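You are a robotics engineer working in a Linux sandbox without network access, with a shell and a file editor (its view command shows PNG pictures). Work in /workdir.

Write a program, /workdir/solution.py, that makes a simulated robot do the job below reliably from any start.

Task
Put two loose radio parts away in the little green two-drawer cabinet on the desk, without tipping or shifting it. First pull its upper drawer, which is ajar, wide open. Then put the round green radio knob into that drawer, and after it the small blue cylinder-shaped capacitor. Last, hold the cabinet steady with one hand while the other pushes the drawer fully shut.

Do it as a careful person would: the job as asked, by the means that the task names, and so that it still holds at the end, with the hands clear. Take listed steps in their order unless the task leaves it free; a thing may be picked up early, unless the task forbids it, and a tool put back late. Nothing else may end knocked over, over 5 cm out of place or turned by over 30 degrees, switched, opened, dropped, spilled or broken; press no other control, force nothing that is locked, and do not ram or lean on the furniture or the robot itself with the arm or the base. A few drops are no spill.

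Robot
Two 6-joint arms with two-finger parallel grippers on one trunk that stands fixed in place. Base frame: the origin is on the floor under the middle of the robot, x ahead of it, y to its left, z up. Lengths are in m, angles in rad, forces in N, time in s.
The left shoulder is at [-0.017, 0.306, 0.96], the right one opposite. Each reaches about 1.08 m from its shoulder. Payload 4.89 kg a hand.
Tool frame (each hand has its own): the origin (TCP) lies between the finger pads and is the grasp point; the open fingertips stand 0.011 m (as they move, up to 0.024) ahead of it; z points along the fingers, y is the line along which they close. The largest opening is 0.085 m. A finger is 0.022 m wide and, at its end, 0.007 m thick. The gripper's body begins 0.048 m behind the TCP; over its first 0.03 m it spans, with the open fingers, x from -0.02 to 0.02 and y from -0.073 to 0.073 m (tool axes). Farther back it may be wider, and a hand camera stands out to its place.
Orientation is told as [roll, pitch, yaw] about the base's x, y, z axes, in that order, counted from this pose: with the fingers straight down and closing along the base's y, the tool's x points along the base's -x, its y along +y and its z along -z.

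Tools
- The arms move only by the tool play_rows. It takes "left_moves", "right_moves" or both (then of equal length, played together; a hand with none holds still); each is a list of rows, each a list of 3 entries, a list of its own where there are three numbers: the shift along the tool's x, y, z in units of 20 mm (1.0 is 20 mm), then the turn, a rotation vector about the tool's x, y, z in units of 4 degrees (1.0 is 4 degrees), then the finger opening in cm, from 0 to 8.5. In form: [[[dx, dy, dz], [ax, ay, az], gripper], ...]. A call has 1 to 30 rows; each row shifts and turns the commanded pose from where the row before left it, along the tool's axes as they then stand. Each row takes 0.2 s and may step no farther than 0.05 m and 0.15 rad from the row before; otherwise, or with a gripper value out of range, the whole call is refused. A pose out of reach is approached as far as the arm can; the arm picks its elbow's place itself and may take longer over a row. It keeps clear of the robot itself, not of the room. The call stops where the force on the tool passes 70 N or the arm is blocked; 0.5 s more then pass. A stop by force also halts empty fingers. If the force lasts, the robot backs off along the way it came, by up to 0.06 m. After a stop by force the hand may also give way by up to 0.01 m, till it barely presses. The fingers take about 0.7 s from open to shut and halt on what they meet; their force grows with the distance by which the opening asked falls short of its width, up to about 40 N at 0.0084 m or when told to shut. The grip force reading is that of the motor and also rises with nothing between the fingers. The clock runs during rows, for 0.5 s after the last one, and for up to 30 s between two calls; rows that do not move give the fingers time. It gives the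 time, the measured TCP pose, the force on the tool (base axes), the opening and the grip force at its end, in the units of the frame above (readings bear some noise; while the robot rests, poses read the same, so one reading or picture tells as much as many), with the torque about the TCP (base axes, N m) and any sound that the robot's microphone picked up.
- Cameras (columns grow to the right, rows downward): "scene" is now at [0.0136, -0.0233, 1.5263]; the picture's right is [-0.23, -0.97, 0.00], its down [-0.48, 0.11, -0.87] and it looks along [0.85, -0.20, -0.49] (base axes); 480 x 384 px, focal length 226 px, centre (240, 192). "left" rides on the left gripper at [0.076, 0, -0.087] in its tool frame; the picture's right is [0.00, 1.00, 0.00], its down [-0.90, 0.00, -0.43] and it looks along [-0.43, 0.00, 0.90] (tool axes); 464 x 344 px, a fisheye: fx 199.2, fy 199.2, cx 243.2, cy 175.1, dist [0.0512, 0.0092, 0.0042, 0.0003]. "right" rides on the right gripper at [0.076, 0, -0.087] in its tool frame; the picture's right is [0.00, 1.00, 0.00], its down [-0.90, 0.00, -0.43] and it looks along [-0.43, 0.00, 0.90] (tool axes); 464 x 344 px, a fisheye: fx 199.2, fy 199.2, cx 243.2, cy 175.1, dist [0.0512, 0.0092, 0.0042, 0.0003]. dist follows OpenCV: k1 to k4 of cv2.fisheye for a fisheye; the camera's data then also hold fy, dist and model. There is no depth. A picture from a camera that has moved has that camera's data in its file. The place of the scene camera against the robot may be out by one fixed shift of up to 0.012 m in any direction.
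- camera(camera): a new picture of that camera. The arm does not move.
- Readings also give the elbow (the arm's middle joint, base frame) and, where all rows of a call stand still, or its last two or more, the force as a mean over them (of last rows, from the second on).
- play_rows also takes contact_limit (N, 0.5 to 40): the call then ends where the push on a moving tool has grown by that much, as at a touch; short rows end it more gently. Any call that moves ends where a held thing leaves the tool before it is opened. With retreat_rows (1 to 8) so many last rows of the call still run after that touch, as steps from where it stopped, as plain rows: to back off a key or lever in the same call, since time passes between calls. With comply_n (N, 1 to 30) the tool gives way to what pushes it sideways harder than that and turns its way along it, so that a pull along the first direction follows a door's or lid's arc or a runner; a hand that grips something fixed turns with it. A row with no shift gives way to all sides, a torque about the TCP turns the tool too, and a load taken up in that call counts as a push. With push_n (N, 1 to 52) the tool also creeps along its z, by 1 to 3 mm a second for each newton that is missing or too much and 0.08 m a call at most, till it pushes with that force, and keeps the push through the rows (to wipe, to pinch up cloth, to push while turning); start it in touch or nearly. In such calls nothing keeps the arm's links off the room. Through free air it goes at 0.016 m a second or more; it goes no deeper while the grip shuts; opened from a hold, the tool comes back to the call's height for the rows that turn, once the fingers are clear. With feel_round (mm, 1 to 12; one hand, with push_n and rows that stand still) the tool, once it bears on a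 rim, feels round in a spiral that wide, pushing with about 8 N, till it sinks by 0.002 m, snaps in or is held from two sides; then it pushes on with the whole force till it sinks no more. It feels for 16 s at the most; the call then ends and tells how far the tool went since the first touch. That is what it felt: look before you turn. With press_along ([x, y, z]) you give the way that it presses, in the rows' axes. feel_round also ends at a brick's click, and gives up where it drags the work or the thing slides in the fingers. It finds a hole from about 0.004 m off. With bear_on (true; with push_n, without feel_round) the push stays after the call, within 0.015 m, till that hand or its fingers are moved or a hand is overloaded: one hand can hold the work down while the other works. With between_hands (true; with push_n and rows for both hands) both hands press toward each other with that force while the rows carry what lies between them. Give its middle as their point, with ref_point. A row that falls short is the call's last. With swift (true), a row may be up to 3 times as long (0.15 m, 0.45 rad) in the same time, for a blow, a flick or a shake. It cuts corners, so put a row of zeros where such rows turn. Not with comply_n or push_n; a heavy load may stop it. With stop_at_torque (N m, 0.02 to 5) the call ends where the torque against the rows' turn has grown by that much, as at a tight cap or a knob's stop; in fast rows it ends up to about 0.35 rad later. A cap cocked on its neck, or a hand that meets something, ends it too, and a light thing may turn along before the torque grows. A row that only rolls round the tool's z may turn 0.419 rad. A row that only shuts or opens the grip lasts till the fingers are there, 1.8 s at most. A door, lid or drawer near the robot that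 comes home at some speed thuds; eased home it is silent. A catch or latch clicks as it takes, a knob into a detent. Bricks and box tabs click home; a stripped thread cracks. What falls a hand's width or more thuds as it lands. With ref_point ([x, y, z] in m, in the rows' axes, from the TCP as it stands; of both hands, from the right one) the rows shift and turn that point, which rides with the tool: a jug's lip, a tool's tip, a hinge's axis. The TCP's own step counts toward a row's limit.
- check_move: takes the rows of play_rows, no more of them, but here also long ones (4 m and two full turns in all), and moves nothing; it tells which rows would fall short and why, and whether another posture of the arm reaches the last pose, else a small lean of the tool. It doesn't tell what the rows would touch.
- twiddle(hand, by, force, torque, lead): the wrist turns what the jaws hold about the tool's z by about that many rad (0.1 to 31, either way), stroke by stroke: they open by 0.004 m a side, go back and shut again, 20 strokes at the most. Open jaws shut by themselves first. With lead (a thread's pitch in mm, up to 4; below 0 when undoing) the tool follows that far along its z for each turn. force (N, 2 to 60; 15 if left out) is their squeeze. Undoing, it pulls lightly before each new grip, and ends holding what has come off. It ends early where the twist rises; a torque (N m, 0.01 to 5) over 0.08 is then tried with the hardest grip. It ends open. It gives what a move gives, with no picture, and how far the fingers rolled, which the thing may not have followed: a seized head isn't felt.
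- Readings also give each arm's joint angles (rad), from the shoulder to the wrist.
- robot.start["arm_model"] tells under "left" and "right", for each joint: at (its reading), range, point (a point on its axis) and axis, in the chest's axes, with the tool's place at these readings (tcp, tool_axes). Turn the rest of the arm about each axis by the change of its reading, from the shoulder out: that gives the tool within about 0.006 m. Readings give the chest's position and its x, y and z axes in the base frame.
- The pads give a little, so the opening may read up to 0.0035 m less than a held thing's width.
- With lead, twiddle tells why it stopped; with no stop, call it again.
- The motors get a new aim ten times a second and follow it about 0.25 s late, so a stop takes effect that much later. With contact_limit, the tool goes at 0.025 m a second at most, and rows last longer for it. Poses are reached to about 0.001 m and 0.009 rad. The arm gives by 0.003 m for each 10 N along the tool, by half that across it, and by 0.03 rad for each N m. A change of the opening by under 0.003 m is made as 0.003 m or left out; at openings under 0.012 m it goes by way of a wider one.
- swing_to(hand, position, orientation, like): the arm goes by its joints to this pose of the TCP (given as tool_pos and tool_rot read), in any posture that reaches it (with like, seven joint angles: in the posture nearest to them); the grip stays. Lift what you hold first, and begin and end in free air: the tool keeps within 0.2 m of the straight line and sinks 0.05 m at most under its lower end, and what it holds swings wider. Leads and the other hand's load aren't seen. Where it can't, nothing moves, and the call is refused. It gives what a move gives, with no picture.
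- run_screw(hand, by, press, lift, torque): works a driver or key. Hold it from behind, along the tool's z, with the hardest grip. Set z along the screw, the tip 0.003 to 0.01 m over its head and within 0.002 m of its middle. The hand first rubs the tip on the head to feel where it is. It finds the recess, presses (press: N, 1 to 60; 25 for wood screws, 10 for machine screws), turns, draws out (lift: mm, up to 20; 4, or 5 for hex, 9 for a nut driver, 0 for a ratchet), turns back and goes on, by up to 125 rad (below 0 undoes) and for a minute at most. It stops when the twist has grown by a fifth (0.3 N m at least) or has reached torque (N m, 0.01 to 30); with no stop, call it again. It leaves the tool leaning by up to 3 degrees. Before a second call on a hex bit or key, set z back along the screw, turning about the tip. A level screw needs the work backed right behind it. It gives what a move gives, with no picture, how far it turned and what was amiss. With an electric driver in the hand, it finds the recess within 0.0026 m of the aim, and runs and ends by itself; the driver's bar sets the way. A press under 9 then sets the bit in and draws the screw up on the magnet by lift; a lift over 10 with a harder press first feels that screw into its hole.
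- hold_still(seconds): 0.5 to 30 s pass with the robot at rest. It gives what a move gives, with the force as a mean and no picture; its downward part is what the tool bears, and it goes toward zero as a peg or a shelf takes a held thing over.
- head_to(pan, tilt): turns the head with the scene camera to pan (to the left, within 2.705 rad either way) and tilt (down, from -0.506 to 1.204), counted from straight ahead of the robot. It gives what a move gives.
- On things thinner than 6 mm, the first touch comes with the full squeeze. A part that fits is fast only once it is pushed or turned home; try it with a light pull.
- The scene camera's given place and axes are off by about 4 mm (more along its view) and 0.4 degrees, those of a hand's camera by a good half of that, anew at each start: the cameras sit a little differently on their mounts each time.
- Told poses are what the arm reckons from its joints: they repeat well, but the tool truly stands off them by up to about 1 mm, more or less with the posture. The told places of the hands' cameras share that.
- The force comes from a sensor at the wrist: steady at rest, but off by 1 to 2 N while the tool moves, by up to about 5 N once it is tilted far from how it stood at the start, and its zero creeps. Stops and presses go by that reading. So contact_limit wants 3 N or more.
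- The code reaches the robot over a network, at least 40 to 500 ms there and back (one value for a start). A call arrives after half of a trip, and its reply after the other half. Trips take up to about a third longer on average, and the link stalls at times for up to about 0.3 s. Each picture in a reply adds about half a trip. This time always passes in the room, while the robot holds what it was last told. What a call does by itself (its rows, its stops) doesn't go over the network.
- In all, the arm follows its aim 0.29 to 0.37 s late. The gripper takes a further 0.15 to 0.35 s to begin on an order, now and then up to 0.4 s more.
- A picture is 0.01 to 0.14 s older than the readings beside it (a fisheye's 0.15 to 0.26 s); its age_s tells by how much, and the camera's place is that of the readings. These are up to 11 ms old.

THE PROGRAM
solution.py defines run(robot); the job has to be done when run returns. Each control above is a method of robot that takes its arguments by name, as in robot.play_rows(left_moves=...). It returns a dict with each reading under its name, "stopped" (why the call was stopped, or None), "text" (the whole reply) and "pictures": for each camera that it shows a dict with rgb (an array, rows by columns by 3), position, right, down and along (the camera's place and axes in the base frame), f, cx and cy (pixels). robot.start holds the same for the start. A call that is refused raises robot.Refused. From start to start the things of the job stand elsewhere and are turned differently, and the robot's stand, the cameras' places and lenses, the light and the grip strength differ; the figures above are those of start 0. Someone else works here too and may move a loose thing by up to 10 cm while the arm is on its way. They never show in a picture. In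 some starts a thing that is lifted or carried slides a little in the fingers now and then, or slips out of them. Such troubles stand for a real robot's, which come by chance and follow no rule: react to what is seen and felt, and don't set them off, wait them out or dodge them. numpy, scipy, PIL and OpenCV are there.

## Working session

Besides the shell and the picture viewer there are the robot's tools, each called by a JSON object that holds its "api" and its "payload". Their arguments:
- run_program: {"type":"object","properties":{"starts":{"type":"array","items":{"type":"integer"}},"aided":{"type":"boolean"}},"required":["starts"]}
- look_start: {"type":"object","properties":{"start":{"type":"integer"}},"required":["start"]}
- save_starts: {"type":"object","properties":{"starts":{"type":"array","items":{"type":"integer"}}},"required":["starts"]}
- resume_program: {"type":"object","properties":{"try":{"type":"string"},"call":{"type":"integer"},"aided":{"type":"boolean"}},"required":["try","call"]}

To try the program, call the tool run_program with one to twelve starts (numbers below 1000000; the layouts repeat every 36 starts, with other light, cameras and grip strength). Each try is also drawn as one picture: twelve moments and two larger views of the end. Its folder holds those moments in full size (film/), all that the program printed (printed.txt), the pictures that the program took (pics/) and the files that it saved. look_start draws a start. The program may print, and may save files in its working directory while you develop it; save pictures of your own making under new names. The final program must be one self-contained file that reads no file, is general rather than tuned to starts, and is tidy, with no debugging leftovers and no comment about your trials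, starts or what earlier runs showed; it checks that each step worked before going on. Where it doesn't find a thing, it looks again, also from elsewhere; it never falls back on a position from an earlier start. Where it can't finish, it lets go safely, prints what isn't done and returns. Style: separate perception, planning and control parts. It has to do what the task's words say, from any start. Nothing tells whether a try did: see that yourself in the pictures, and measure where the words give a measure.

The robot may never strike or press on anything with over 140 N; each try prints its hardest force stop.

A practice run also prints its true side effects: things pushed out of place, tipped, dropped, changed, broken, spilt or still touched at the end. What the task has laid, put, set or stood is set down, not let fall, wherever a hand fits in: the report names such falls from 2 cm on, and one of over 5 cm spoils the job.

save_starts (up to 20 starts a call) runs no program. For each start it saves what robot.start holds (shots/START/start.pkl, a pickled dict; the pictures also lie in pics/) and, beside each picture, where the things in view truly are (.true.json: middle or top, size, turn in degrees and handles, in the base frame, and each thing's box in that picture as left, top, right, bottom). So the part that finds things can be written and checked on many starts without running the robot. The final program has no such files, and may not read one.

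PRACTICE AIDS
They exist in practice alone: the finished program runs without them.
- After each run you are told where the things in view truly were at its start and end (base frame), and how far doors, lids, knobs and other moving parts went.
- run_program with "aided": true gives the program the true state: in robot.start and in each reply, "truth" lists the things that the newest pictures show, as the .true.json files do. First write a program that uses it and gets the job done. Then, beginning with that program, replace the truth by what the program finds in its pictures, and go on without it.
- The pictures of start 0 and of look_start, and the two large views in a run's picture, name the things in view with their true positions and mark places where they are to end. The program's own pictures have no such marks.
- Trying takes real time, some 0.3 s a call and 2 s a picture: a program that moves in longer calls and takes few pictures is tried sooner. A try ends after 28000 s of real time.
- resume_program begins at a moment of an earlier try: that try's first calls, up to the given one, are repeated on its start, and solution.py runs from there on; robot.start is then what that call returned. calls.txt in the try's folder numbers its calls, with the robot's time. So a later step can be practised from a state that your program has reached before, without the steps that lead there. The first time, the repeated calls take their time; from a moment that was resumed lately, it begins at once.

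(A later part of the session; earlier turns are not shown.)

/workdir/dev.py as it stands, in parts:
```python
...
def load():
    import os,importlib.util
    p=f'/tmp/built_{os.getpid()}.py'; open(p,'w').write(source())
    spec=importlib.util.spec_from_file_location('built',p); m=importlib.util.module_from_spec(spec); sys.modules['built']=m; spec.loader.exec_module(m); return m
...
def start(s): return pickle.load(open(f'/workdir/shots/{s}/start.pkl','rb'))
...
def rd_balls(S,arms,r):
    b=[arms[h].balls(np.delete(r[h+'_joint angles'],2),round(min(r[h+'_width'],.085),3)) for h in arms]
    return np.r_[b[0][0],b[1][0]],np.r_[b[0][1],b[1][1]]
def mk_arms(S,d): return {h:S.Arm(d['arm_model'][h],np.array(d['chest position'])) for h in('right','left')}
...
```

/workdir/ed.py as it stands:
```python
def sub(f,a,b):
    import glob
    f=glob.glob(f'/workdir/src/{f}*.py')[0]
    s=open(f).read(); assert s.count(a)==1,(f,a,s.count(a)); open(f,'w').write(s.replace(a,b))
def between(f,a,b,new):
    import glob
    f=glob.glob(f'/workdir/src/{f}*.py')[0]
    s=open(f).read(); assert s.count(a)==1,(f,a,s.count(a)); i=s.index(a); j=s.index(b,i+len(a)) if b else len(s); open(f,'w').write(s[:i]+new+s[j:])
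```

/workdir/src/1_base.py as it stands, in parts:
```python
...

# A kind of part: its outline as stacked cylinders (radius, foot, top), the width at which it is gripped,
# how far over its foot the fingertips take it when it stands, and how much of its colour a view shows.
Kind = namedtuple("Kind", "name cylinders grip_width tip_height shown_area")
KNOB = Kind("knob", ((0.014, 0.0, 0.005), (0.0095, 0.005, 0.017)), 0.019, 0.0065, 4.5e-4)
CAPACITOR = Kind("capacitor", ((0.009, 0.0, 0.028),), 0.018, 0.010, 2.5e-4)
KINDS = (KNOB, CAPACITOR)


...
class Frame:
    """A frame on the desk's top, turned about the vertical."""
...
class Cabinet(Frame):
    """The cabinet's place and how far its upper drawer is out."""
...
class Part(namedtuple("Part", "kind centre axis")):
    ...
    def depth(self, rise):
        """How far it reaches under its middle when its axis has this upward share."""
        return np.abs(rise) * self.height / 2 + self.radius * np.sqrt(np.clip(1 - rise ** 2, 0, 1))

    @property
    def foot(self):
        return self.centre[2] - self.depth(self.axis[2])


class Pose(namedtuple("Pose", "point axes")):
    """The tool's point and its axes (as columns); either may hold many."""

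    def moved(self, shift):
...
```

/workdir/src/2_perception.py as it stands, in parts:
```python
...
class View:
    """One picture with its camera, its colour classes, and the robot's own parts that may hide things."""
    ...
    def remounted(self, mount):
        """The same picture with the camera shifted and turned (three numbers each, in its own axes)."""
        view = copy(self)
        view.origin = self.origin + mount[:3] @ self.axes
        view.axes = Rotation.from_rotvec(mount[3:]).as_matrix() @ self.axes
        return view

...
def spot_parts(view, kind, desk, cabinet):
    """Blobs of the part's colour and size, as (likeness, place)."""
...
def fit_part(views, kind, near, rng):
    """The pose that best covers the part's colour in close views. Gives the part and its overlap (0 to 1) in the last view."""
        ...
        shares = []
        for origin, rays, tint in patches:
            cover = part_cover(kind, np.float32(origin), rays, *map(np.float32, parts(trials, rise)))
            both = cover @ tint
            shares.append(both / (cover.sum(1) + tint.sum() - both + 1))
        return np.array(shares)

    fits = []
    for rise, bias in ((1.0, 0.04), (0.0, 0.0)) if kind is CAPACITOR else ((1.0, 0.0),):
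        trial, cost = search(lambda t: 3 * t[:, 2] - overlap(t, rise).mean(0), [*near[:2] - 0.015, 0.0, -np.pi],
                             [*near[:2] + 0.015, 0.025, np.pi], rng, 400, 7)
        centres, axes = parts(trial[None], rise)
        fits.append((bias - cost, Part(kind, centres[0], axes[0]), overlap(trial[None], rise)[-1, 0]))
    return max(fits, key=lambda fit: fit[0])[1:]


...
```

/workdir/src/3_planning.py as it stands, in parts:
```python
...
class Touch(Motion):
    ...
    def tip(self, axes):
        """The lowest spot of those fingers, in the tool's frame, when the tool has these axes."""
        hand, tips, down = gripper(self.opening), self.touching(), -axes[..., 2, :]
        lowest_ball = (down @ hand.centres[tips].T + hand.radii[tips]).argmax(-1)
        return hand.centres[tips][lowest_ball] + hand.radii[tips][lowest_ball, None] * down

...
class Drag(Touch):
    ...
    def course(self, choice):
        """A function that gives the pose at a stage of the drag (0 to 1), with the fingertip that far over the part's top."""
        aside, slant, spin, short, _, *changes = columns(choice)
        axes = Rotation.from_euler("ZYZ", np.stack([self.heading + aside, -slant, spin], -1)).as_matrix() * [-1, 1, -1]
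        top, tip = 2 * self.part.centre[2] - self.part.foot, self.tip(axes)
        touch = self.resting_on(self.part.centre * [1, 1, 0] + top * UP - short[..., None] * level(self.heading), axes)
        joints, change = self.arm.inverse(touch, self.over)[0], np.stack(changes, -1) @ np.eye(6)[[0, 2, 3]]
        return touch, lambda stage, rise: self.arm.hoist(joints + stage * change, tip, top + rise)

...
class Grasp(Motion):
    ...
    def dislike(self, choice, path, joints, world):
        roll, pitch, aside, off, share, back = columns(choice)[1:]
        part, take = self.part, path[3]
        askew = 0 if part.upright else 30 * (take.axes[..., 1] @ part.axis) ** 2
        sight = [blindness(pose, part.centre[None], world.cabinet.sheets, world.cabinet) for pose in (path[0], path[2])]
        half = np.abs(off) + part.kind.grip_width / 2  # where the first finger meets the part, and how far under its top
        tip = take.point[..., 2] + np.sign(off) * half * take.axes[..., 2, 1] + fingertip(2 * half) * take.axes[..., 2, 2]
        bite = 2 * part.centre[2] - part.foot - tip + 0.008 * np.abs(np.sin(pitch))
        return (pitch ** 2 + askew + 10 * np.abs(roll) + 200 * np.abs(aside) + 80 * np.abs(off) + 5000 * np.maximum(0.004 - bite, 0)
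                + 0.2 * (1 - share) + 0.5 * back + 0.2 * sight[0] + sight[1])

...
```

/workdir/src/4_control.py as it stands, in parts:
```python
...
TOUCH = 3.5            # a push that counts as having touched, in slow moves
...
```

```bash
cd /workdir; cat > lg2.sh <<'E'
#!/bin/bash
grep -v "fit_cab 1\|swing \|plan left Grasp c[0-9][0-9][0-9]" runs/$1/log.txt | grep -v "rows .* {} " | sed -e 's/true \[[^]]*\]//' -e 's/ oF \[[^]]*\]//' -e 's/; the commanded pose now//' -e 's/the force on the tool changed by as much as was asked/TOUCH/' -e "s/{'contact_limit': /cl/" -e 's/ J \[[^]]*\]//' -e 's/   */ /g' | cut -c1-170
E
chmod +x lg2.sh; ./lg2.sh 027_start11 | awk '/draw_near/{f=1} f' | head -20; ./lg2.sh 027_start11 | tail -48
```

```text
 33.4 >> draw_near (real 154)
 115.3 rows right 9 cl6.0} [1.043, -0.2263, 0.9227] F [1.99, -3.95, -3.12] w 0.0604 knob [1.104, -0.233, 0.743]
 121.6 rows right 7 cl6.0} [1.0737, -0.2231, 0.8427] F [2.39, -4.35, -2.73] w 0.0604 knob [1.104, -0.233, 0.743]
 126.3 >> inspect (real 289)
 126.3 picture 4 right
 126.3 fit_part 2 0.87 knob [ 1.1017 -0.2337 0.7435] up err [-2.3 -0.7 0.5] tilt 0
 126.3 put 1.00 knob [ 1.1017 -0.2337 0.7435] up err [-2.3 -0.7 0.5] tilt 0
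 126.3 adapt right Drag c16.1 m0.35 [-0.037 1.381 2.161 0.002 0.758 0.029 0.249 1. ]
 126.3 rows right 4 cl6.0} [1.0837, -0.2235, 0.808] F [2.5, -4.76, -3.56] w 0.0604 knob [1.104, -0.233, 0.743]
 130.6 rows right 26 cl3.5} [1.0859, -0.2241, 0.7909] F [2.6, -4.7, -1.5] w 0.06 stopped in row 21 (right hand): TOUCH knob [1.105, -0.233, 0.743]
 135.6 rows right 30 cl25} [0.9261, -0.2605, 0.7808] F [1.1, -2.7, -2.1] w 0.0604 knob [0.938, -0.267, 0.743]
 143.6 put 0.50 knob [ 0.9148 -0.2802 0.7435] up err [-23.2 -13.2 0.5] tilt 0
 151.5 >> find knob (real 334)
 151.5 >> sight knob (real 334)
 151.5 plan right Look c0.2 m3.07 [ 0.146 -0. -0.176 0.342]
 202.3 picture 5 right
 202.3 put 0.92 knob [ 0.9348 -0.2694 0.7435] up err [-3.2 -2.4 0.5] tilt 0
 202.3 put 0.93 capacitor [ 0.7277 -0.1503 0.749 ] up err [-2.3 -0.3 -6. ] tilt 0
 202.3 plan right Grasp c0.2 m1.97 [ 0.684 0. -0.106 0. 0. 0.571 0.105]
 202.3 plan right Grasp c0.1 m2.03 [ 0.609 0. -0.099 0. -0. 0.912 0.141]
 386.7 picture 15 right
 386.7 fit_part 2 0.67 capacitor [ 0.7314 -0.1491 0.7519] up err [ 1.4 0.9 -3.1] tilt 0
 386.7 put 1.00 capacitor [ 0.7314 -0.1491 0.7519] up err [ 1.4 0.9 -3.1] tilt 0
 386.7 adapt right Grasp c0.1 m2.08 [ 0.592 -0. 0.12 0. 0. 0.77 0.085]
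 386.7 rows right 4 cl6.0} [0.7351, -0.1468, 0.8087] F [-0.37, 0.04, 0.26] w 0.0544 
 389.6 rows right 14 cl6.0} [0.7328, -0.1485, 0.7734] F [-0.09, -0.13, 0.41] w 0.0544 
 404.8 rows right 8 cl12.0} [0.7344, -0.1451, 0.9921] F [-0.7, -0.1, 0.0] w 0.0 
 409.4 !! pick_up the capacitor is not in the fingers
 409.4 >> find capacitor (real 769)
 409.4 plan right Look c0.0 m6.30 [-0.308 0.001 -0.19 0.28 ]
 413.8 picture 16 right
 413.8 put 0.72 capacitor [ 0.7153 -0.1633 0.749 ] up err [1.3 1.7 0. ] tilt 90
 413.8 >> sight capacitor (real 776)
 413.8 plan right Look c0.2 m3.95 [ 0.194 0. -0.177 0.336]
 418.2 picture 17 right
 418.2 put 0.94 capacitor [ 0.7146 -0.1657 0.749 ] up err [ 0.6 -0.7 0. ] tilt 90
 418.2 plan right Grasp c0.2 m2.11 [ 0.41 0. 0.158 0. -0. 0.788 0.135]
 418.2 plan left Grasp c0.1 m2.60 [-1.143 0. -0.061 -0. 0. 0.966 0.09 ]
 418.2 plan right SetDown c0.2 m1.68 [-2.377 0.07 0.095 0.147 -0.001 0.578]
 418.2 >> pick_up (real 786)
 425.2 rows right 7 cl6.0} [0.7321, -0.1583, 0.9048] F [-0.19, 0.13, 0.51] w 0.0544 
 430.0 rows right 7 cl6.0} [0.7219, -0.1624, 0.8209] F [-0.28, 0.08, 0.08] w 0.0544 
 434.7 >> inspect (real 807)
 434.7 picture 18 right
 434.7 fit_part 2 0.91 capacitor [ 0.7167 -0.1641 0.7441] [0.6945 0.7195 0. ] err [ 2.7 0.9 -4.9] tilt 90
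 434.7 put 1.00 capacitor [ 0.7167 -0.1641 0.7441] [0.6945 0.7195 0. ] err [ 2.7 0.9 -4.9] tilt 90
 434.7 adapt right Grasp c2.3 m1.79 [0.536 0. 0.205 0. 0. 0.785 0.133]
 434.7 !! inspect the capacitor has to be taken another way
 434.7 !! pick_up the capacitor has to be taken another way
 440.7 >> find capacitor (real 815)
 440.7 >> sight capacitor (real 815)
 440.7 plan right Look c0.2 m3.93 [ 0.185 -0.001 -0.176 0.341]
 443.7 picture 19 right
 443.7 put 0.94 capacitor [ 0.7145 -0.1659 0.749 ] up err [ 0.5 -0.9 0. ] tilt 90
 443.7 plan right Grasp c0.1 m2.15 [ 0.199 0. 0.16 0. -0. 1. 0.05 ]
 443.7 plan left Grasp c0.1 m3.30 [ 1.945 -0. 0.109 0. -0. 0.858 0.11 ]
 443.7 plan right SetDown c0.2 m1.68 [-2.36 -0.017 0.15 0.144 0.006 0.117]
 443.7 >> pick_up (real 824)
 450.7 rows right 11 cl6.0} [0.7246, -0.1639, 0.8208] F [-0.01, 0.04, 0.56] w 0.0544 
 458.8 rows right 3 cl6.0} [0.7247, -0.1637, 0.82] F [-0.23, -0.21, 0.61] w 0.0544 
 460.4 >> inspect (real 844)
 460.4 picture 20 right
 460.4 fit_part 2 0.90 capacitor [ 0.7168 -0.1647 0.7441] [0.706 0.7082 0. ] err [ 2.8 0.3 -4.9] tilt 90
 460.4 put 1.00 capacitor [ 0.7168 -0.1647 0.7441] [0.706 0.7082 0. ] err [ 2.8 0.3 -4.9] tilt 90
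 460.4 adapt right Grasp c6.1 m1.75 [ 0.325 -0. 0.18 -0. 0. 0.995 0.052]
 460.4 !! inspect the capacitor has to be taken another way
 460.4 !! pick_up the capacitor has to be taken another way
 466.4 >> withdraw (real 853)
```

```bash
cd /workdir && ./lg2.sh 027_start22 | awk '/find knob/{f=1} f' | head -40; echo; ./lg2.sh 027_start31 | awk '/draw_near/{f=1} f' | grep -v "plan .* \(Hold\|Pull\|Look\)" | head -100
```

```text
 19.6 >> find knob (real 49)
 19.6 >> sight knob (real 49)
 19.6 plan right Look c0.3 m2.34 [-0.646 0.295 -0.142 0.367]
 32.0 picture 3 right
 32.0 put 0.90 knob [ 1.0768 -0.2504 0.7435] up err [-3.2 0.6 0.5] tilt 0
 32.0 plan right Grasp c109.0 m-2.93 [-2.304 0.164 0.424 0.007 0.005 0.86 0.191]
 32.0 plan right Grasp c112.4 m-2.97 [ 0.753 -0.083 -0.457 -0.002 -0.013 0.567 0.18 ]
 32.0 plan right Drag c107.3 m-2.98 [ 0.272 0.499 -0.95 0.004 0.226 0.013 0.15 -0.688]
 32.0 plan right Drag c113.5 m-1.92 [ 0.585 0.351 -2.024 0.004 0.227 -0.012 0.185 0.065]
 32.0 plan right Drag c9.3 m0.47 [-0.206 1.23 -2.434 0.001 1. 0.133 0.082 0.839]
 32.0 plan right Drag c9.8 m0.53 [-0.289 1.3 0.876 0. 0.918 0.146 0.188 0.963]
 32.0 >> draw_near (real 137)
 105.1 rows right 9 cl6.0} [0.988, -0.2032, 0.905] F [-0.31, 2.16, -0.59] w 0.0 knob [1.08, -0.251, 0.743]
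 111.5 rows right 7 cl6.0} [1.0361, -0.2275, 0.8238] F [-0.57, 1.81, -0.46] w 0.0 knob [1.08, -0.251, 0.743]
 116.5 >> inspect (real 266)
 116.5 picture 4 right
 116.5 !! inspect the knob is no longer where it was
 116.5 !! draw_near the knob is no longer where it was
 122.7 >> find knob (real 278)
 122.7 >> search_on knob (real 278)
 122.7 plan right Look c0.4 m2.36 [ 1.652 -0.34 -0.058 0.367]
 168.7 picture 5 right
 168.7 put 0.90 knob [ 1.0781 -0.2528 0.7435] up err [-1.9 -1.8 0.5] tilt 0
 168.7 put 0.76 capacitor [ 0.7255 -0.1487 0.749 ] up err [-4.5 1.3 -6. ] tilt 0
 168.7 >> sight knob (real 362)
 168.7 plan right Look c0.3 m2.37 [-0.691 0.305 -0.123 0.367]
 175.2 picture 6 right
 175.2 put 0.90 knob [ 1.0764 -0.2505 0.7435] up err [-3.6 0.5 0.5] tilt 0
 175.2 plan right Grasp c111.4 m-3.11 [ 0.859 -0.196 -0.453 0. -0.001 0.523 0.154]
 175.2 plan right Grasp c111.7 m-3.05 [ 0.709 -0.042 -0.479 0.002 -0.018 0.368 0.215]
 175.2 plan right Drag c102.6 m-2.74 [ 0.379 0.482 -0.041 0.006 0.998 0.055 0.24 -0.998]
 175.2 plan right Drag c92.8 m-2.30 [ 0.789 0.487 3.136 0.005 0.072 0.046 0.561 -0.634]
 175.2 plan right Drag c9.2 m0.47 [-0.208 1.231 -2.442 0.001 0.902 0.15 0.184 0.88 ]
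 175.2 plan right Drag c14.2 m0.60 [-0.197 1.271 1.878 0.004 0.243 0.065 0.173 0.802]
 175.2 >> draw_near (real 425)
 251.2 rows right 9 cl6.0} [0.9958, -0.1974, 0.9046] F [-0.61, 1.97, -0.62] w 0.0 knob [1.08, -0.251, 0.743]
 257.6 rows right 7 cl6.0} [1.0395, -0.2253, 0.8239] F [-0.45, 2.01, -1.0] w 0.0 knob [1.08, -0.251, 0.743]
 262.4 rows right 3 cl6.0} [1.038, -0.2259, 0.8226] F [-1.02, 1.86, -0.87] w 0.0 knob [1.08, -0.251, 0.743]
 263.7 >> inspect (real 557)
 263.7 picture 7 right

 50.9 >> draw_near (real 226)
 130.8 rows right 8 cl6.0} [0.9834, -0.1987, 0.9053] F [-1.15, 2.79, 1.48] w 0.0 knob [1.04, -0.214, 0.743]
 136.8 rows right 7 cl6.0} [1.0108, -0.2064, 0.8254] F [-1.19, 2.99, 1.44] w 0.0 knob [1.04, -0.214, 0.743]
 141.4 >> inspect (real 365)
 141.4 picture 4 right
 141.4 fit_part 2 0.91 knob [ 1.0394 -0.2161 0.7435] up err [-0.6 -2.1 0.5] tilt 0
 141.4 put 1.00 knob [ 1.0394 -0.2161 0.7435] up err [-0.6 -2.1 0.5] tilt 0
 141.4 adapt right Drag c6.2 m0.79 [-0.046 1.056 -2.23 0. 0.829 0.07 0.135 0.641]
 141.4 rows right 4 cl6.0} [1.0198, -0.2109, 0.7902] F [-1.13, 2.68, 1.42] w 0.0 knob [1.04, -0.214, 0.743]
 145.7 rows right 26 cl3.5} [1.0216, -0.2147, 0.7741] F [-1.1, 3.0, 2.5] w 0.0 stopped in row 22 (right hand): TOUCH knob [1.04, -0.214, 0.743]
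 150.9 rows right 30 cl25} [0.8926, -0.2051, 0.7773] F [1.6, 2.3, 10.3] w 0.0 knob [0.903, -0.209, 0.743]
 157.8 put 0.50 knob [ 0.8971 -0.2119 0.7435] up err [-5.9 -2.9 0.5] tilt 0
 165.7 >> find knob (real 413)
 165.7 >> sight knob (real 413)
 214.4 picture 5 right
 214.4 put 0.94 knob [ 0.9005 -0.21 0.7435] up err [-1.5 -1. 0.5] tilt 0
 214.4 put 0.97 capacitor [ 0.7282 -0.153 0.749 ] up err [-1.8 -3. -6. ] tilt 0
 214.4 plan right Grasp c0.6 m1.92 [ 2.066 0. 0.707 0. -0. 0.971 0.135]
 214.4 plan left Grasp c0.6 m1.79 [-0.689 -0. -0.663 0. 0. 0.996 0.106]
 214.4 plan right Grasp c0.7 m1.96 [-1.064 -0.001 -0.716 0. 0.001 0.945 0.138]
 214.4 plan left Grasp c0.6 m1.75 [-0.609 0. -0.662 0. -0. 0.986 0.175]
 214.4 plan right Grasp c0.0 m2.70 [-1.98 -0. -0.018 0. -0. 0.995 0.051]
 214.4 plan left Grasp c0.1 m2.75 [ 2.005 -0. 0.078 -0. 0. 0.976 0.071]
 214.4 >> pull_drawer (real 508)
 214.4 >> ready_pair (real 517)
 247.5 >> confirm_cabinet (real 560)
 247.5 picture 6 right
 247.5 >> hold_cabinet (real 561)
 247.5 rows left 5 cl6.0} [0.7578, -0.3408, 0.9631] F [0.18, -1.66, -2.97] w 0.0 
 251.5 rows left 14 cl3.5} [0.7575, -0.3402, 0.9567] F [-0.3, -1.6, -2.7] w 0.0 stopped in row 12 (left hand): TOUCH l 
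 254.7 rows left 10 {'push_n': 22.0, 'bear_on': True} [0.7572, -0.3397, 0.9563] F [-0.93, -2.72, 18.09] w 0.0 
 257.5 >> confirm_cabinet (real 576)
 257.5 picture 7 right
 257.5 rows right 3 cl6.0} [0.9161, -0.3927, 0.9852] F [-0.51, 1.22, 0.05] w 0.0448 
 260.6 rows right 3 cl6.0} [0.9148, -0.3916, 0.9843] F [-0.29, 1.06, -0.14] w 0.0451 
 262.1 rows right 4 cl6.0} [0.9192, -0.3944, 0.9495] F [-0.27, 0.96, -0.14] w 0.0448 
 264.8 rows right 30 cl22} [1.0086, -0.3908, 0.9498] F [-3.4, 0.4, 0.5] w 0.0455 
 271.7 rows right 3 cl22} [1.0113, -0.3906, 0.9498] F [-3.87, 0.5, 0.05] w 0.0455 
 279.1 >> measure_cabinet (real 617)
 291.3 picture 8 right
 297.6 picture 9 right
 297.6 fit_cab 2 0.85 err [ 0.1 -0.7 0.2 1.1] 
 297.6 >> find knob (real 642)
 297.6 >> sight knob (real 642)
 303.4 picture 10 right
 303.4 put 0.94 knob [ 0.9005 -0.2102 0.7435] up err [-1.5 -1.2 0.5] tilt 0
 303.4 put 0.97 capacitor [ 0.7285 -0.1518 0.749 ] up err [-1.5 -1.8 -6. ] tilt 0
 303.4 plan right Grasp c0.7 m2.08 [-1.093 0. -0.711 -0. 0. 0.733 0.186]
 303.4 plan left Grasp c0.7 m1.80 [-0.686 0. -0.665 -0. -0.001 0.76 0.083]
 303.4 plan right SetDown c0.7 m1.67 [ 0.75 -0.073 -0.231 0.15 -0.001 0.194]
 303.4 >> pick_up (real 654)
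 313.5 rows right 6 cl6.0} [0.8543, -0.1194, 0.9278] F [-0.1, 0.64, -0.72] w 0.054 
 317.4 rows right 9 cl6.0} [0.8847, -0.1802, 0.8101] F [0.05, 0.84, -0.79] w 0.054 
 324.1 >> inspect (real 682)
 324.1 picture 11 right
 324.1 fit_part 2 0.87 knob [ 0.9024 -0.2076 0.7435] up err [0.4 1.4 0.5] tilt 0
 324.1 put 1.00 knob [ 0.9024 -0.2076 0.7435] up err [0.4 1.4 0.5] tilt 0
 324.1 adapt right Grasp c0.7 m1.93 [-1.08 -0. -0.691 -0. 0. 0.753 0.184]
 324.1 rows right 3 cl6.0} [0.8905, -0.1847, 0.7977] F [-0.17, 0.76, -0.88] w 0.054 
 327.0 rows right 14 cl6.0} [0.8986, -0.2001, 0.7669] F [-0.08, 0.68, -0.49] w 0.054 
 343.8 rows right 1 cl12.0} [0.8534, -0.1202, 0.9925] F [-0.4, 0.4, -1.4] w 0.0 
 344.9 !! pick_up the knob is not in the fingers
 344.9 >> find knob (real 713)
 350.0 picture 12 right
 350.0 put 0.84 knob [ 0.8635 -0.1268 0.7435] up err [ 5.5 2.2 -3.5] tilt 157
 350.0 >> sight knob (real 723)
 354.4 picture 13 right
 354.4 put 0.94 knob [ 0.8668 -0.1315 0.7435] up err [ 8.8 -2.5 -3.5] tilt 157
 354.4 plan right Grasp c0.3 m1.88 [ 2.319 -0. 0.423 0. -0. 0.879 0.052]
 354.4 plan left Grasp c0.2 m2.32 [-0.396 -0. -0.341 0. -0. 0.963 0.072]
 354.4 plan right SetDown c0.9 m1.54 [ 0.766 -0.182 -0.085 0.161 -0.003 0. ]
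 354.4 >> pick_up (real 733)
 365.5 rows right 11 cl6.0} [0.8501, -0.1134, 0.8171] F [-0.38, 0.82, -0.15] w 0.0544 
 373.8 rows right 3 cl6.0} [0.8511, -0.1135, 0.8149] F [-0.32, 0.89, -0.33] w 0.0544 
 375.2 >> inspect (real 759)
 375.2 picture 14 right
 375.2 fit_part 2 0.94 knob [ 0.8635 -0.1312 0.7536] up err [ 5.5 -2.2 6.6] tilt 157
 375.2 put 1.00 knob [ 0.8635 -0.1312 0.7536] up err [ 5.5 -2.2 6.6] tilt 157
 375.2 adapt right Grasp c0.3 m2.03 [ 2.347 0. 0.414 0. -0. 0.899 0.052]
 375.2 rows right 3 cl6.0} [0.8508, -0.1191, 0.8107] F [-0.34, 0.97, -0.45] w 0.0544 
 377.9 rows right 14 cl6.0} [0.8594, -0.1268, 0.7784] F [-0.76, 0.81, -0.44] w 0.0544 
 385.0 !! pick_up the knob is not in the fingers
 392.5 >> find knob (real 785)
 399.7 picture 15 right
 399.7 put 0.79 knob [ 0.8635 -0.1261 0.7435] up err [ 5.5 2.9 -3.5] tilt 157
 399.7 put 0.80 capacitor [ 0.7283 -0.1505 0.749 ] up err [-1.7 -0.5 -6. ] tilt 0
 399.7 >> sight knob (real 798)
 403.9 picture 16 right
 403.9 put 0.94 knob [ 0.8673 -0.1318 0.7435] up err [ 9.3 -2.8 -3.5] tilt 157
 403.9 plan right Grasp c0.3 m1.91 [ 2.301 -0. 0.421 0. 0. 0.677 0.072]
 403.9 plan left Grasp c0.2 m2.38 [-0.539 -0. -0.302 0. 0. 0.997 0.111]
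 403.9 plan right SetDown c0.5 m1.81 [ 0.809 -0.094 0.019 0.148 -0.002 0.846]
 403.9 >> pick_up (real 808)
 415.1 rows right 10 cl6.0} [0.8497, -0.1126, 0.8381] F [-0.46, 0.86, -0.28] w 0.054 
 422.5 rows right 4 cl6.0} [0.8542, -0.1169, 0.8156] F [-0.43, 0.81, -0.31] w 0.054 
 424.8 >> inspect (real 839)
 424.8 picture 17 right
 424.8 fit_part 2 0.94 knob [ 0.8639 -0.1315 0.7557] up err [ 5.9 -2.5 8.7] tilt 157
 424.8 put 1.00 knob [ 0.8639 -0.1315 0.7557] up err [ 5.9 -2.5 8.7] tilt 157
 424.8 adapt right Grasp c0.3 m1.82 [ 2.292 -0. 0.374 -0. -0. 0.697 0.075]
```

```bash
cd /workdir && cat > t_mix.py <<'E'
import sys,pickle,cv2,numpy as np
ims=[];C={}
for a in sys.argv[1:]:
    r,i=a.split(':'); C.setdefault(r,pickle.load(open(f'runs/{r}/shots.pkl','rb')))
    ims.append(cv2.putText(cv2.resize(np.array(C[r][int(i)]['pic']['rgb'],np.uint8),(464,344)),a,(5,20),0,0.6,(255,255,0),2))
while len(ims)%3: ims.append(ims[0]*0)
cv2.imwrite('v/a.png',np.vstack([np.hstack(ims[i:i+3]) for i in range(0,len(ims),3)])[...,::-1])
E
python t_mix.py 027_start22:4 027_start22:7 027_start11:4 027_start31:13 027_start31:14 027_start11:18; python - <<'E'
import pickle
sh=pickle.load(open('/workdir/runs/027_start31/shots.pkl','rb')); print(sh[14]['truth']['radio knob'])
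E
```

```text
{'name': 'radio knob', 'centre': [0.858, -0.129, 0.747], 'size': [0.028, 0.028, 0.017], 'yaw': 180.0, 'tilt': 157, 'foot_top_z': [0.733, 0.762]}
```

View /workdir/v/a.png

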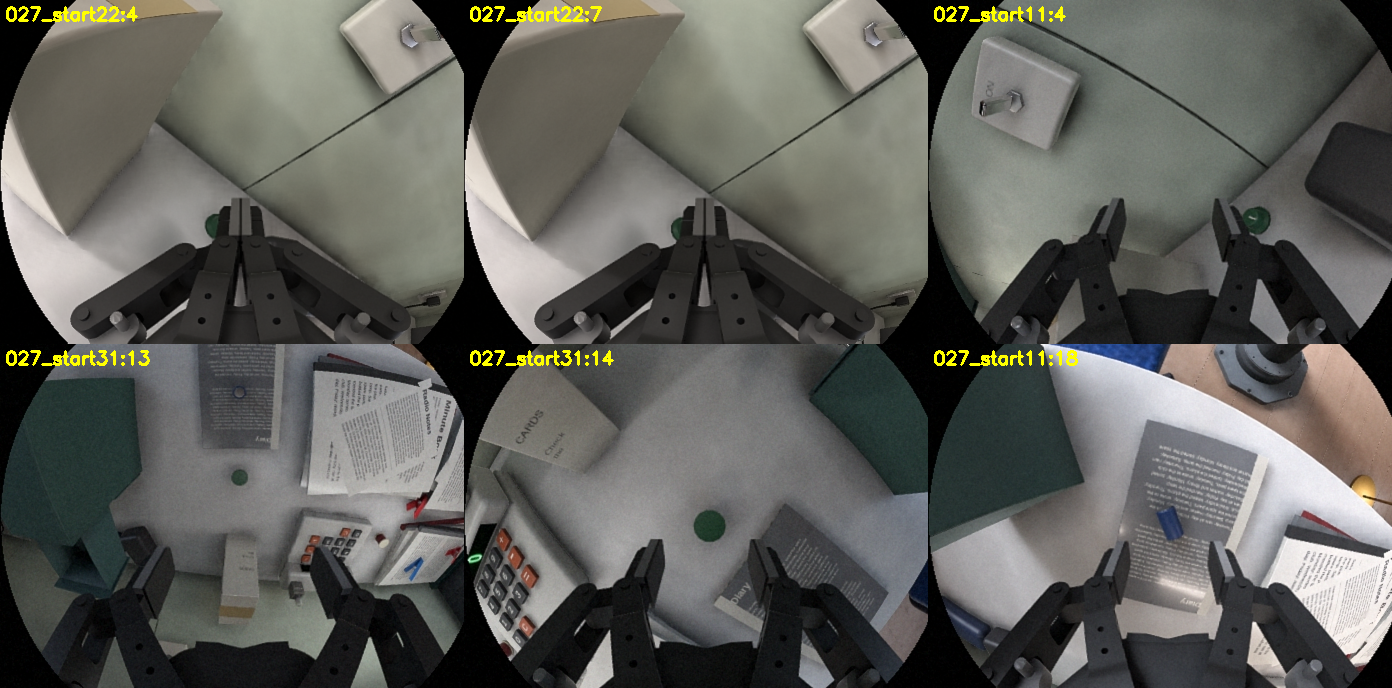

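```bash
cd /workdir && export OMP_NUM_THREADS=1 OPENBLAS_NUM_THREADS=1 && cat > t_fit.py <<'E'
from dev import *
import glob,time
S=load(); rng=np.random.default_rng(0)
runs=sorted(glob.glob('runs/018_*')+glob.glob('runs/02[0-9]*')+glob.glob('runs/03*'))
only=sys.argv[1] if len(sys.argv)>1 else ''
st={}
for r in runs:
    try: sh=pickle.load(open(r+'/shots.pkl','rb'))
    except Exception: continue
    s=int(r.split('start')[1]); arms=mk_arms(S,start(s%36)); last={}
    for i,x in enumerate(sh):
        w='inspect' if 'inspect' in x['who'] else 'sight' if 'sight' in x['who'] else None
        if not w: continue
        v=None
        for kind,n in ((S.KNOB,'radio knob'),(S.CAPACITOR,'capacitor')):
            t=x['truth'].get(n)
            if not t: continue
            c=np.array(t['centre']); p=x['pic']; d=c-p['position']; dist=np.linalg.norm(d)
            if dist>(0.42 if w=='sight' else .22) or (w=='sight' and d@p['along']/dist<.93): continue
            if only=='tilt' and t['tilt']<10: continue
            v=v or S.View(p,rd_balls(S,arms,x['reading'])).remounted(x['mount'])
            sp=[q for _,q in S.spot_parts(v,kind,S.Frame(*x['desk']),S.Cabinet(*x['cab'])) if np.linalg.norm(q-c)<.025]
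            if not sp: continue
            V=[v]
            if w=='inspect' and kind in last and np.linalg.norm(last[kind][1]-c)<.003: V=[last[kind][0],v]
            last[kind]=v,c
            P,o=S.fit_part(V,kind,sp[0],rng); e=(P.centre-c)*1e3; tl=np.degrees(np.arccos(P.axis[2]))
            st.setdefault((n,w,t['tilt']>10),[]).append((*e,abs(tl-t['tilt'])>35))
            if t['tilt']>10 or abs(tl)>10 or np.abs(e).max()>5: print(r[5:],i,n[:5],w,len(V),'true tilt',t['tilt'],'yaw',t['yaw'],'fit %.0f %.0f o%.2f'%(tl,np.degrees(np.arctan2(P.axis[1],P.axis[0])),o),e.round(1),'z %.3f'%c[2],flush=True)
for k,v in st.items(): v=np.array(v); print(k,len(v),'mean',v.mean(0).round(2),'rms',np.sqrt((v**2).mean(0))[:3].round(1))
E
python - <<'E'
from ed import *
sub(1,'''# A kind of part: its outline as stacked cylinders (radius, foot, top), the width at which it is gripped,
# how far over its foot the fingertips take it when it stands, and how much of its colour a view shows.
Kind = namedtuple("Kind", "name cylinders grip_width tip_height shown_area")
KNOB = Kind("knob", ((0.014, 0.0, 0.005), (0.0095, 0.005, 0.017)), 0.019, 0.0065, 4.5e-4)
CAPACITOR = Kind("capacitor", ((0.009, 0.0, 0.028),), 0.018, 0.010, 2.5e-4)
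''','''# A kind of part: its outline as stacked cylinders (radius, foot, top), the width at which it is gripped,
# how far over its foot the fingertips take it when it stands, how much of its colour a view shows,
# and the upward share of its axis in each way that it can rest, the usual one first.
Kind = namedtuple("Kind", "name cylinders grip_width tip_height shown_area rests")
KNOB = Kind("knob", ((0.014, 0.0, 0.005), (0.0095, 0.005, 0.017)), 0.019, 0.0065, 4.5e-4, (1.0, -0.35, -0.92, -1.0))
CAPACITOR = Kind("capacitor", ((0.009, 0.0, 0.028),), 0.018, 0.010, 2.5e-4, (1.0, 0.0))
''')
sub(1,'''        return np.abs(rise) * self.height / 2 + self.radius * np.sqrt(np.clip(1 - rise ** 2, 0, 1))
''','''        return np.max([rise * (self.height / 2 - end) + radius * np.sqrt(np.clip(1 - rise ** 2, 0, 1))
                       for radius, *ends in self.kind.cylinders for end in ends], 0)
''')
sub(1,'''        return self.centre[2] - self.depth(self.axis[2])
''','''        return self.centre[2] - self.depth(self.axis[2])

    @property
    def top(self):
        return self.centre[2] + self.depth(-self.axis[2])
''')
sub(3,"top, tip = 2 * self.part.centre[2] - self.part.foot, self.tip(axes)","top, tip = self.part.top, self.tip(axes)")
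sub(3,"bite = 2 * part.centre[2] - part.foot - tip","bite = part.top - tip")
sub(2,"    for rise, bias in ((1.0, 0.04), (0.0, 0.0)) if kind is CAPACITOR else ((1.0, 0.0),):\n","    for rise in kind.rests:\n")
sub(2,"fits.append((bias - cost,","fits.append((0.04 * (rise == 1) - cost,")
E
timeout 570 python t_fit.py
```

```text
018_start1 13 capac sight 1 true tilt 0 yaw -90.0 fit 0 0 o0.66 [ 5.1 -0.2 -5.6] z 0.755
018_start15 4 radio sight 1 true tilt 0 yaw -8.0 fit 110 -165 o0.67 [-2.7  4.   3.9] z 0.743
018_start15 14 capac sight 1 true tilt 0 yaw -90.0 fit 0 0 o0.68 [ 2.1 -0.8 -5.5] z 0.755
018_start15 17 radio sight 1 true tilt 0 yaw 172.0 fit 110 144 o0.40 [-4.5  4.5  2.9] z 0.855
018_start18 11 capac sight 1 true tilt 0 yaw -90.0 fit 0 0 o0.64 [ 3.6 -0.5 -5.8] z 0.755
018_start29 3 radio sight 1 true tilt 0 yaw 80.0 fit 110 -164 o0.67 [-4.7 -1.5  3.9] z 0.743
018_start29 6 capac sight 1 true tilt 0 yaw -90.0 fit 0 0 o0.72 [ 2.9  2.3 -6. ] z 0.755
018_start29 14 capac sight 1 true tilt 0 yaw -90.0 fit 0 0 o0.70 [ 3.9  2.3 -6. ] z 0.755
018_start29 18 capac sight 1 true tilt 0 yaw -90.0 fit 0 0 o0.66 [ 3.3  0.4 -5.4] z 0.755
018_start5 9 radio sight 1 true tilt 0 yaw -7.0 fit 110 115 o0.77 [-6.8 -2.5  5.5] z 0.743
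018_start5 13 capac sight 1 true tilt 0 yaw -90.0 fit 0 0 o0.66 [ 2.6 -0.1 -5.9] z 0.755
018_start5 14 capac inspect 2 true tilt 0 yaw -90.0 fit 0 0 o0.69 [ 4.   0.5 -5.2] z 0.755
018_start6 7 radio sight 1 true tilt 0 yaw 101.0 fit 110 173 o0.72 [-5.7 -1.3  3.9] z 0.743
018_start6 11 capac sight 1 true tilt 0 yaw -45.0 fit 0 0 o0.63 [ 4.8  0.4 -6. ] z 0.755
018_start6 14 capac sight 1 true tilt 90 yaw -158.0 fit 90 -64 o0.75 [-1.6 -1.   3.2] z 0.855
020_start3 11 capac sight 1 true tilt 0 yaw -90.0 fit 0 0 o0.68 [ 3.6  0.3 -5.8] z 0.755
020_start33 3 radio sight 1 true tilt 0 yaw 145.0 fit 110 -83 o0.74 [-5.7 -3.6  7.1] z 0.743
020_start33 9 radio sight 1 true tilt 0 yaw 145.0 fit 110 -84 o0.67 [-6.  -2.9  5.3] z 0.743
020_start33 10 radio sight 1 true tilt 0 yaw 145.0 fit 110 136 o0.73 [-6.6 -2.4  7.5] z 0.743
020_start33 11 radio sight 1 true tilt 0 yaw 145.0 fit 110 -86 o0.75 [-4.4 -3.   4. ] z 0.743
020_start33 13 radio sight 1 true tilt 0 yaw 145.0 fit 110 -83 o0.73 [-3.3 -3.4  4.1] z 0.743
020_start7 11 capac sight 1 true tilt 0 yaw -45.0 fit 0 0 o0.62 [ 2.6 -0.7 -5.7] z 0.755
020_start7 12 capac inspect 2 true tilt 0 yaw -45.0 fit 0 0 o0.76 [ 4.  -0.1 -5.8] z 0.755
020_start7 14 radio sight 1 true tilt 0 yaw 5.0 fit 110 178 o0.66 [-0.5  4.1  2.9] z 0.855
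020_start8 7 radio sight 1 true tilt 0 yaw -52.0 fit 110 -109 o0.72 [ 0.3 -6.1  3.9] z 0.743
020_start8 11 capac sight 1 true tilt 0 yaw -90.0 fit 0 0 o0.65 [ 3.5 -1.5 -5.9] z 0.755
020_start8 14 radio sight 1 true tilt 0 yaw 45.0 fit 110 169 o0.48 [-2.3  3.5  3. ] z 0.855
020_start9 8 radio sight 1 true tilt 0 yaw 108.0 fit 110 170 o0.77 [-1.5 -2.4  3.9] z 0.743
020_start9 10 radio sight 1 true tilt 0 yaw 108.0 fit 110 173 o0.77 [-1.  -3.3  4.1] z 0.743
020_start9 11 radio sight 1 true tilt 0 yaw 108.0 fit 110 -107 o0.69 [ 0.3 -4.4  3.9] z 0.743
020_start9 12 radio sight 1 true tilt 0 yaw 108.0 fit 110 -34 o0.75 [ 0.2 -4.2  4.8] z 0.743
020_start9 14 radio sight 1 true tilt 0 yaw 108.0 fit 110 -180 o0.74 [-0.9 -1.5  3.9] z 0.743
021_start12 8 radio sight 1 true tilt 0 yaw 72.0 fit 110 129 o0.79 [-5.1 -3.5  3.9] z 0.743
021_start12 9 radio sight 1 true tilt 0 yaw 72.0 fit 110 129 o0.78 [-4.3 -2.8  4.2] z 0.743
021_start17 7 radio sight 1 true tilt 0 yaw 12.0 fit 110 115 o0.77 [-6.1 -0.8  4. ] z 0.743
021_start17 10 radio sight 1 true tilt 105 yaw 123.0 fit 110 -98 o0.79 [-4.  -2.1  2.7] z 0.745
021_start17 11 radio inspect 2 true tilt 105 yaw 123.0 fit 0 0 o0.88 [ 1.1 -1.2 -1.2] z 0.745
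021_start17 13 radio sight 1 true tilt 105 yaw 28.0 fit 0 0 o0.65 [ 4.6 -1.7 -2.5] z 0.857
021_start17 14 capac sight 1 true tilt 0 yaw -90.0 fit 0 0 o0.64 [ 2.2 -0.9 -6. ] z 0.755
021_start17 17 radio sight 1 true tilt 105 yaw 28.0 fit 110 49 o0.56 [2.3 1.7 1.2] z 0.857
021_start17 18 radio sight 1 true tilt 105 yaw 28.0 fit 110 41 o0.50 [1.9 1.2 1.8] z 0.857
021_start21 8 radio sight 1 true tilt 0 yaw -179.0 fit 110 -121 o0.65 [-3.3 -8.1 12.2] z 0.743
021_start21 11 radio sight 1 true tilt 0 yaw -176.0 fit 110 174 o0.71 [-3.2 -2.   3.9] z 0.743
021_start21 15 capac sight 1 true tilt 0 yaw -90.0 fit 0 0 o0.63 [ 4.7  0.6 -5.8] z 0.755
021_start26 4 capac sight 1 true tilt 0 yaw -90.0 fit 0 0 o0.64 [ 0.6 -0.9 -5.6] z 0.755
021_start26 12 radio sight 1 true tilt 105 yaw -56.0 fit 110 -142 o0.77 [-1.5  0.5  1.9] z 0.745
021_start26 13 radio sight 1 true tilt 105 yaw -56.0 fit 110 -138 o0.73 [-0.5  0.1  1.9] z 0.745
021_start26 14 radio sight 1 true tilt 105 yaw -56.0 fit 110 -135 o0.74 [-0.7 -0.7  1.9] z 0.745
021_start26 15 radio sight 1 true tilt 105 yaw -56.0 fit 110 -136 o0.78 [-4.8 -1.6  9.7] z 0.745
021_start26 16 radio sight 1 true tilt 105 yaw -56.0 fit 110 -142 o0.79 [-0.5 -0.4  1.9] z 0.745
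021_start26 17 radio sight 1 true tilt 105 yaw -56.0 fit 110 -141 o0.74 [-0.3 -0.1  2.1] z 0.745
021_start26 18 radio sight 1 true tilt 105 yaw -56.0 fit 110 -142 o0.79 [-2.   0.1  2.8] z 0.745
022_start12 4 radio sight 1 true tilt 0 yaw 72.0 fit 110 -74 o0.77 [-4.3 -5.3  4.2] z 0.743
022_start12 7 radio sight 1 true tilt 0 yaw 72.0 fit 110 -28 o0.79 [-1.3 -6.1  4.2] z 0.743
022_start12 8 radio sight 1 true tilt 0 yaw 72.0 fit 110 122 o0.79 [-5.8 -3.3  3.9] z 0.743
022_start27 6 radio sight 1 true tilt 0 yaw 5.0 fit 110 118 o0.81 [-5.9 -0.9  4.1] z 0.743
022_start27 7 radio sight 1 true tilt 0 yaw 5.0 fit 110 123 o0.80 [-3.5 -2.1  4.1] z 0.743
022_start27 12 radio sight 1 true tilt 0 yaw 5.0 fit 110 117 o0.80 [-5.6 -0.5  4.2] z 0.743
025_start12 3 radio sight 1 true tilt 0 yaw 72.0 fit 110 127 o0.77 [-5.9 -2.8  4.8] z 0.743
025_start12 6 radio sight 1 true tilt 0 yaw 74.0 fit 110 135 o0.78 [-5.  -3.5  4.9] z 0.743
025_start12 8 capac sight 1 true tilt 0 yaw -90.0 fit 0 0 o0.67 [ 2.1  1.3 -6. ] z 0.755
025_start12 20 capac sight 1 true tilt 0 yaw -90.0 fit 0 0 o0.64 [ 2.8 -1.  -5.8] z 0.755
025_start12 23 capac sight 1 true tilt 0 yaw -106.0 fit 0 0 o0.65 [ 3.7  0.1 -5.5] z 0.755
025_start12 27 radio sight 1 true tilt 0 yaw -32.0 fit 110 46 o0.60 [ 1.6 -2.   5.6] z 0.855
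025_start27 11 radio sight 1 true tilt 0 yaw 1.0 fit 110 109 o0.77 [-5.   0.4  3.9] z 0.743
025_start27 15 capac sight 1 true tilt 0 yaw -90.0 fit 0 0 o0.69 [ 2.   2.9 -6. ] z 0.755
027_start11 10 radio sight 1 true tilt 0 yaw 134.0 fit 110 -74 o0.81 [-3.9 -4.1  3.9] z 0.743
027_start11 14 capac sight 1 true tilt 0 yaw -90.0 fit 0 0 o0.65 [ 2.1 -1.5 -5.9] z 0.755
027_start11 17 capac sight 1 true tilt 90 yaw -45.0 fit 90 49 o0.85 [ 2.2 -0.6 -3.8] z 0.749
027_start11 18 capac inspect 2 true tilt 90 yaw -45.0 fit 90 -134 o0.88 [ 0.6 -0.9 -2.2] z 0.749
027_start11 19 capac sight 1 true tilt 90 yaw -45.0 fit 90 49 o0.84 [ 2.7 -0.6 -4.8] z 0.749
027_start11 20 capac inspect 2 true tilt 90 yaw -45.0 fit 90 46 o0.89 [ 3.2  0.4 -5. ] z 0.749
027_start31 13 radio sight 1 true tilt 157 yaw 180.0 fit 0 0 o0.84 [11.5 -2.2 -3.5] z 0.747
027_start31 14 radio inspect 2 true tilt 157 yaw 180.0 fit 0 0 o0.94 [ 5.5 -2.2  6.5] z 0.747
027_start31 16 radio sight 1 true tilt 157 yaw 180.0 fit 0 0 o0.89 [11.9 -2.7 -3.5] z 0.747
027_start31 17 radio inspect 2 true tilt 157 yaw 180.0 fit 0 0 o0.94 [ 5.9 -2.5  8.7] z 0.747
027_start33 3 radio sight 1 true tilt 0 yaw 145.0 fit 110 62 o0.73 [-1.9  4.7  4.3] z 0.743
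027_start33 5 radio sight 1 true tilt 0 yaw 140.0 fit 110 136 o0.67 [-5.2 -1.9  4.1] z 0.743
027_start33 10 radio sight 1 true tilt 0 yaw 140.0 fit 110 132 o0.63 [-4.6 -1.8  3.9] z 0.743
027_start33 14 capac sight 1 true tilt 0 yaw -90.0 fit 0 0 o0.67 [ 1.9 -0.  -6. ] z 0.755
('radio knob', 'sight', False) 129 mean [-1.   -0.82  1.5   0.29] rms [2.5 2.1 2.6]
('radio knob', 'inspect', False) 29 mean [-0.42 -0.18  0.52  0.  ] rms [1.4 1.  0.5]
('capacitor', 'sight', False) 35 mean [ 2.04 -0.23 -3.75  0.  ] rms [2.6 1.3 4.5]
('capacitor', 'inspect', False) 18 mean [ 0.98 -0.36 -0.77  0.  ] rms [2.1 1.1 2.5]
('capacitor', 'sight', True) 3 mean [ 1.06 -0.73 -1.8   0.  ] rms [2.2 0.8 4. ]
('radio knob', 'sight', True) 13 mean [ 1.38 -0.61  1.4   0.23] rms [5.2 1.4 3.5]
('radio knob', 'inspect', True) 3 mean [ 4.17 -1.96  4.66  1.  ] rms [4.7 2.  6.3]
('capacitor', 'inspect', True) 2 mean [ 1.91 -0.27 -3.58  0.  ] rms [2.3 0.7 3.9]/tmp/built_4204.py:685: RuntimeWarning: divide by zero encountered in divide
  enter, leave = np.maximum((-b - root) / a, np.minimum(*ends)), np.minimum((root - b) / a, np.maximum(*ends))
/tmp/built_4204.py:685: RuntimeWarning: invalid value encountered in divide
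  enter, leave = np.maximum((-b - root) / a, np.minimum(*ends)), np.minimum((root - b) / a, np.maximum(*ends))
```

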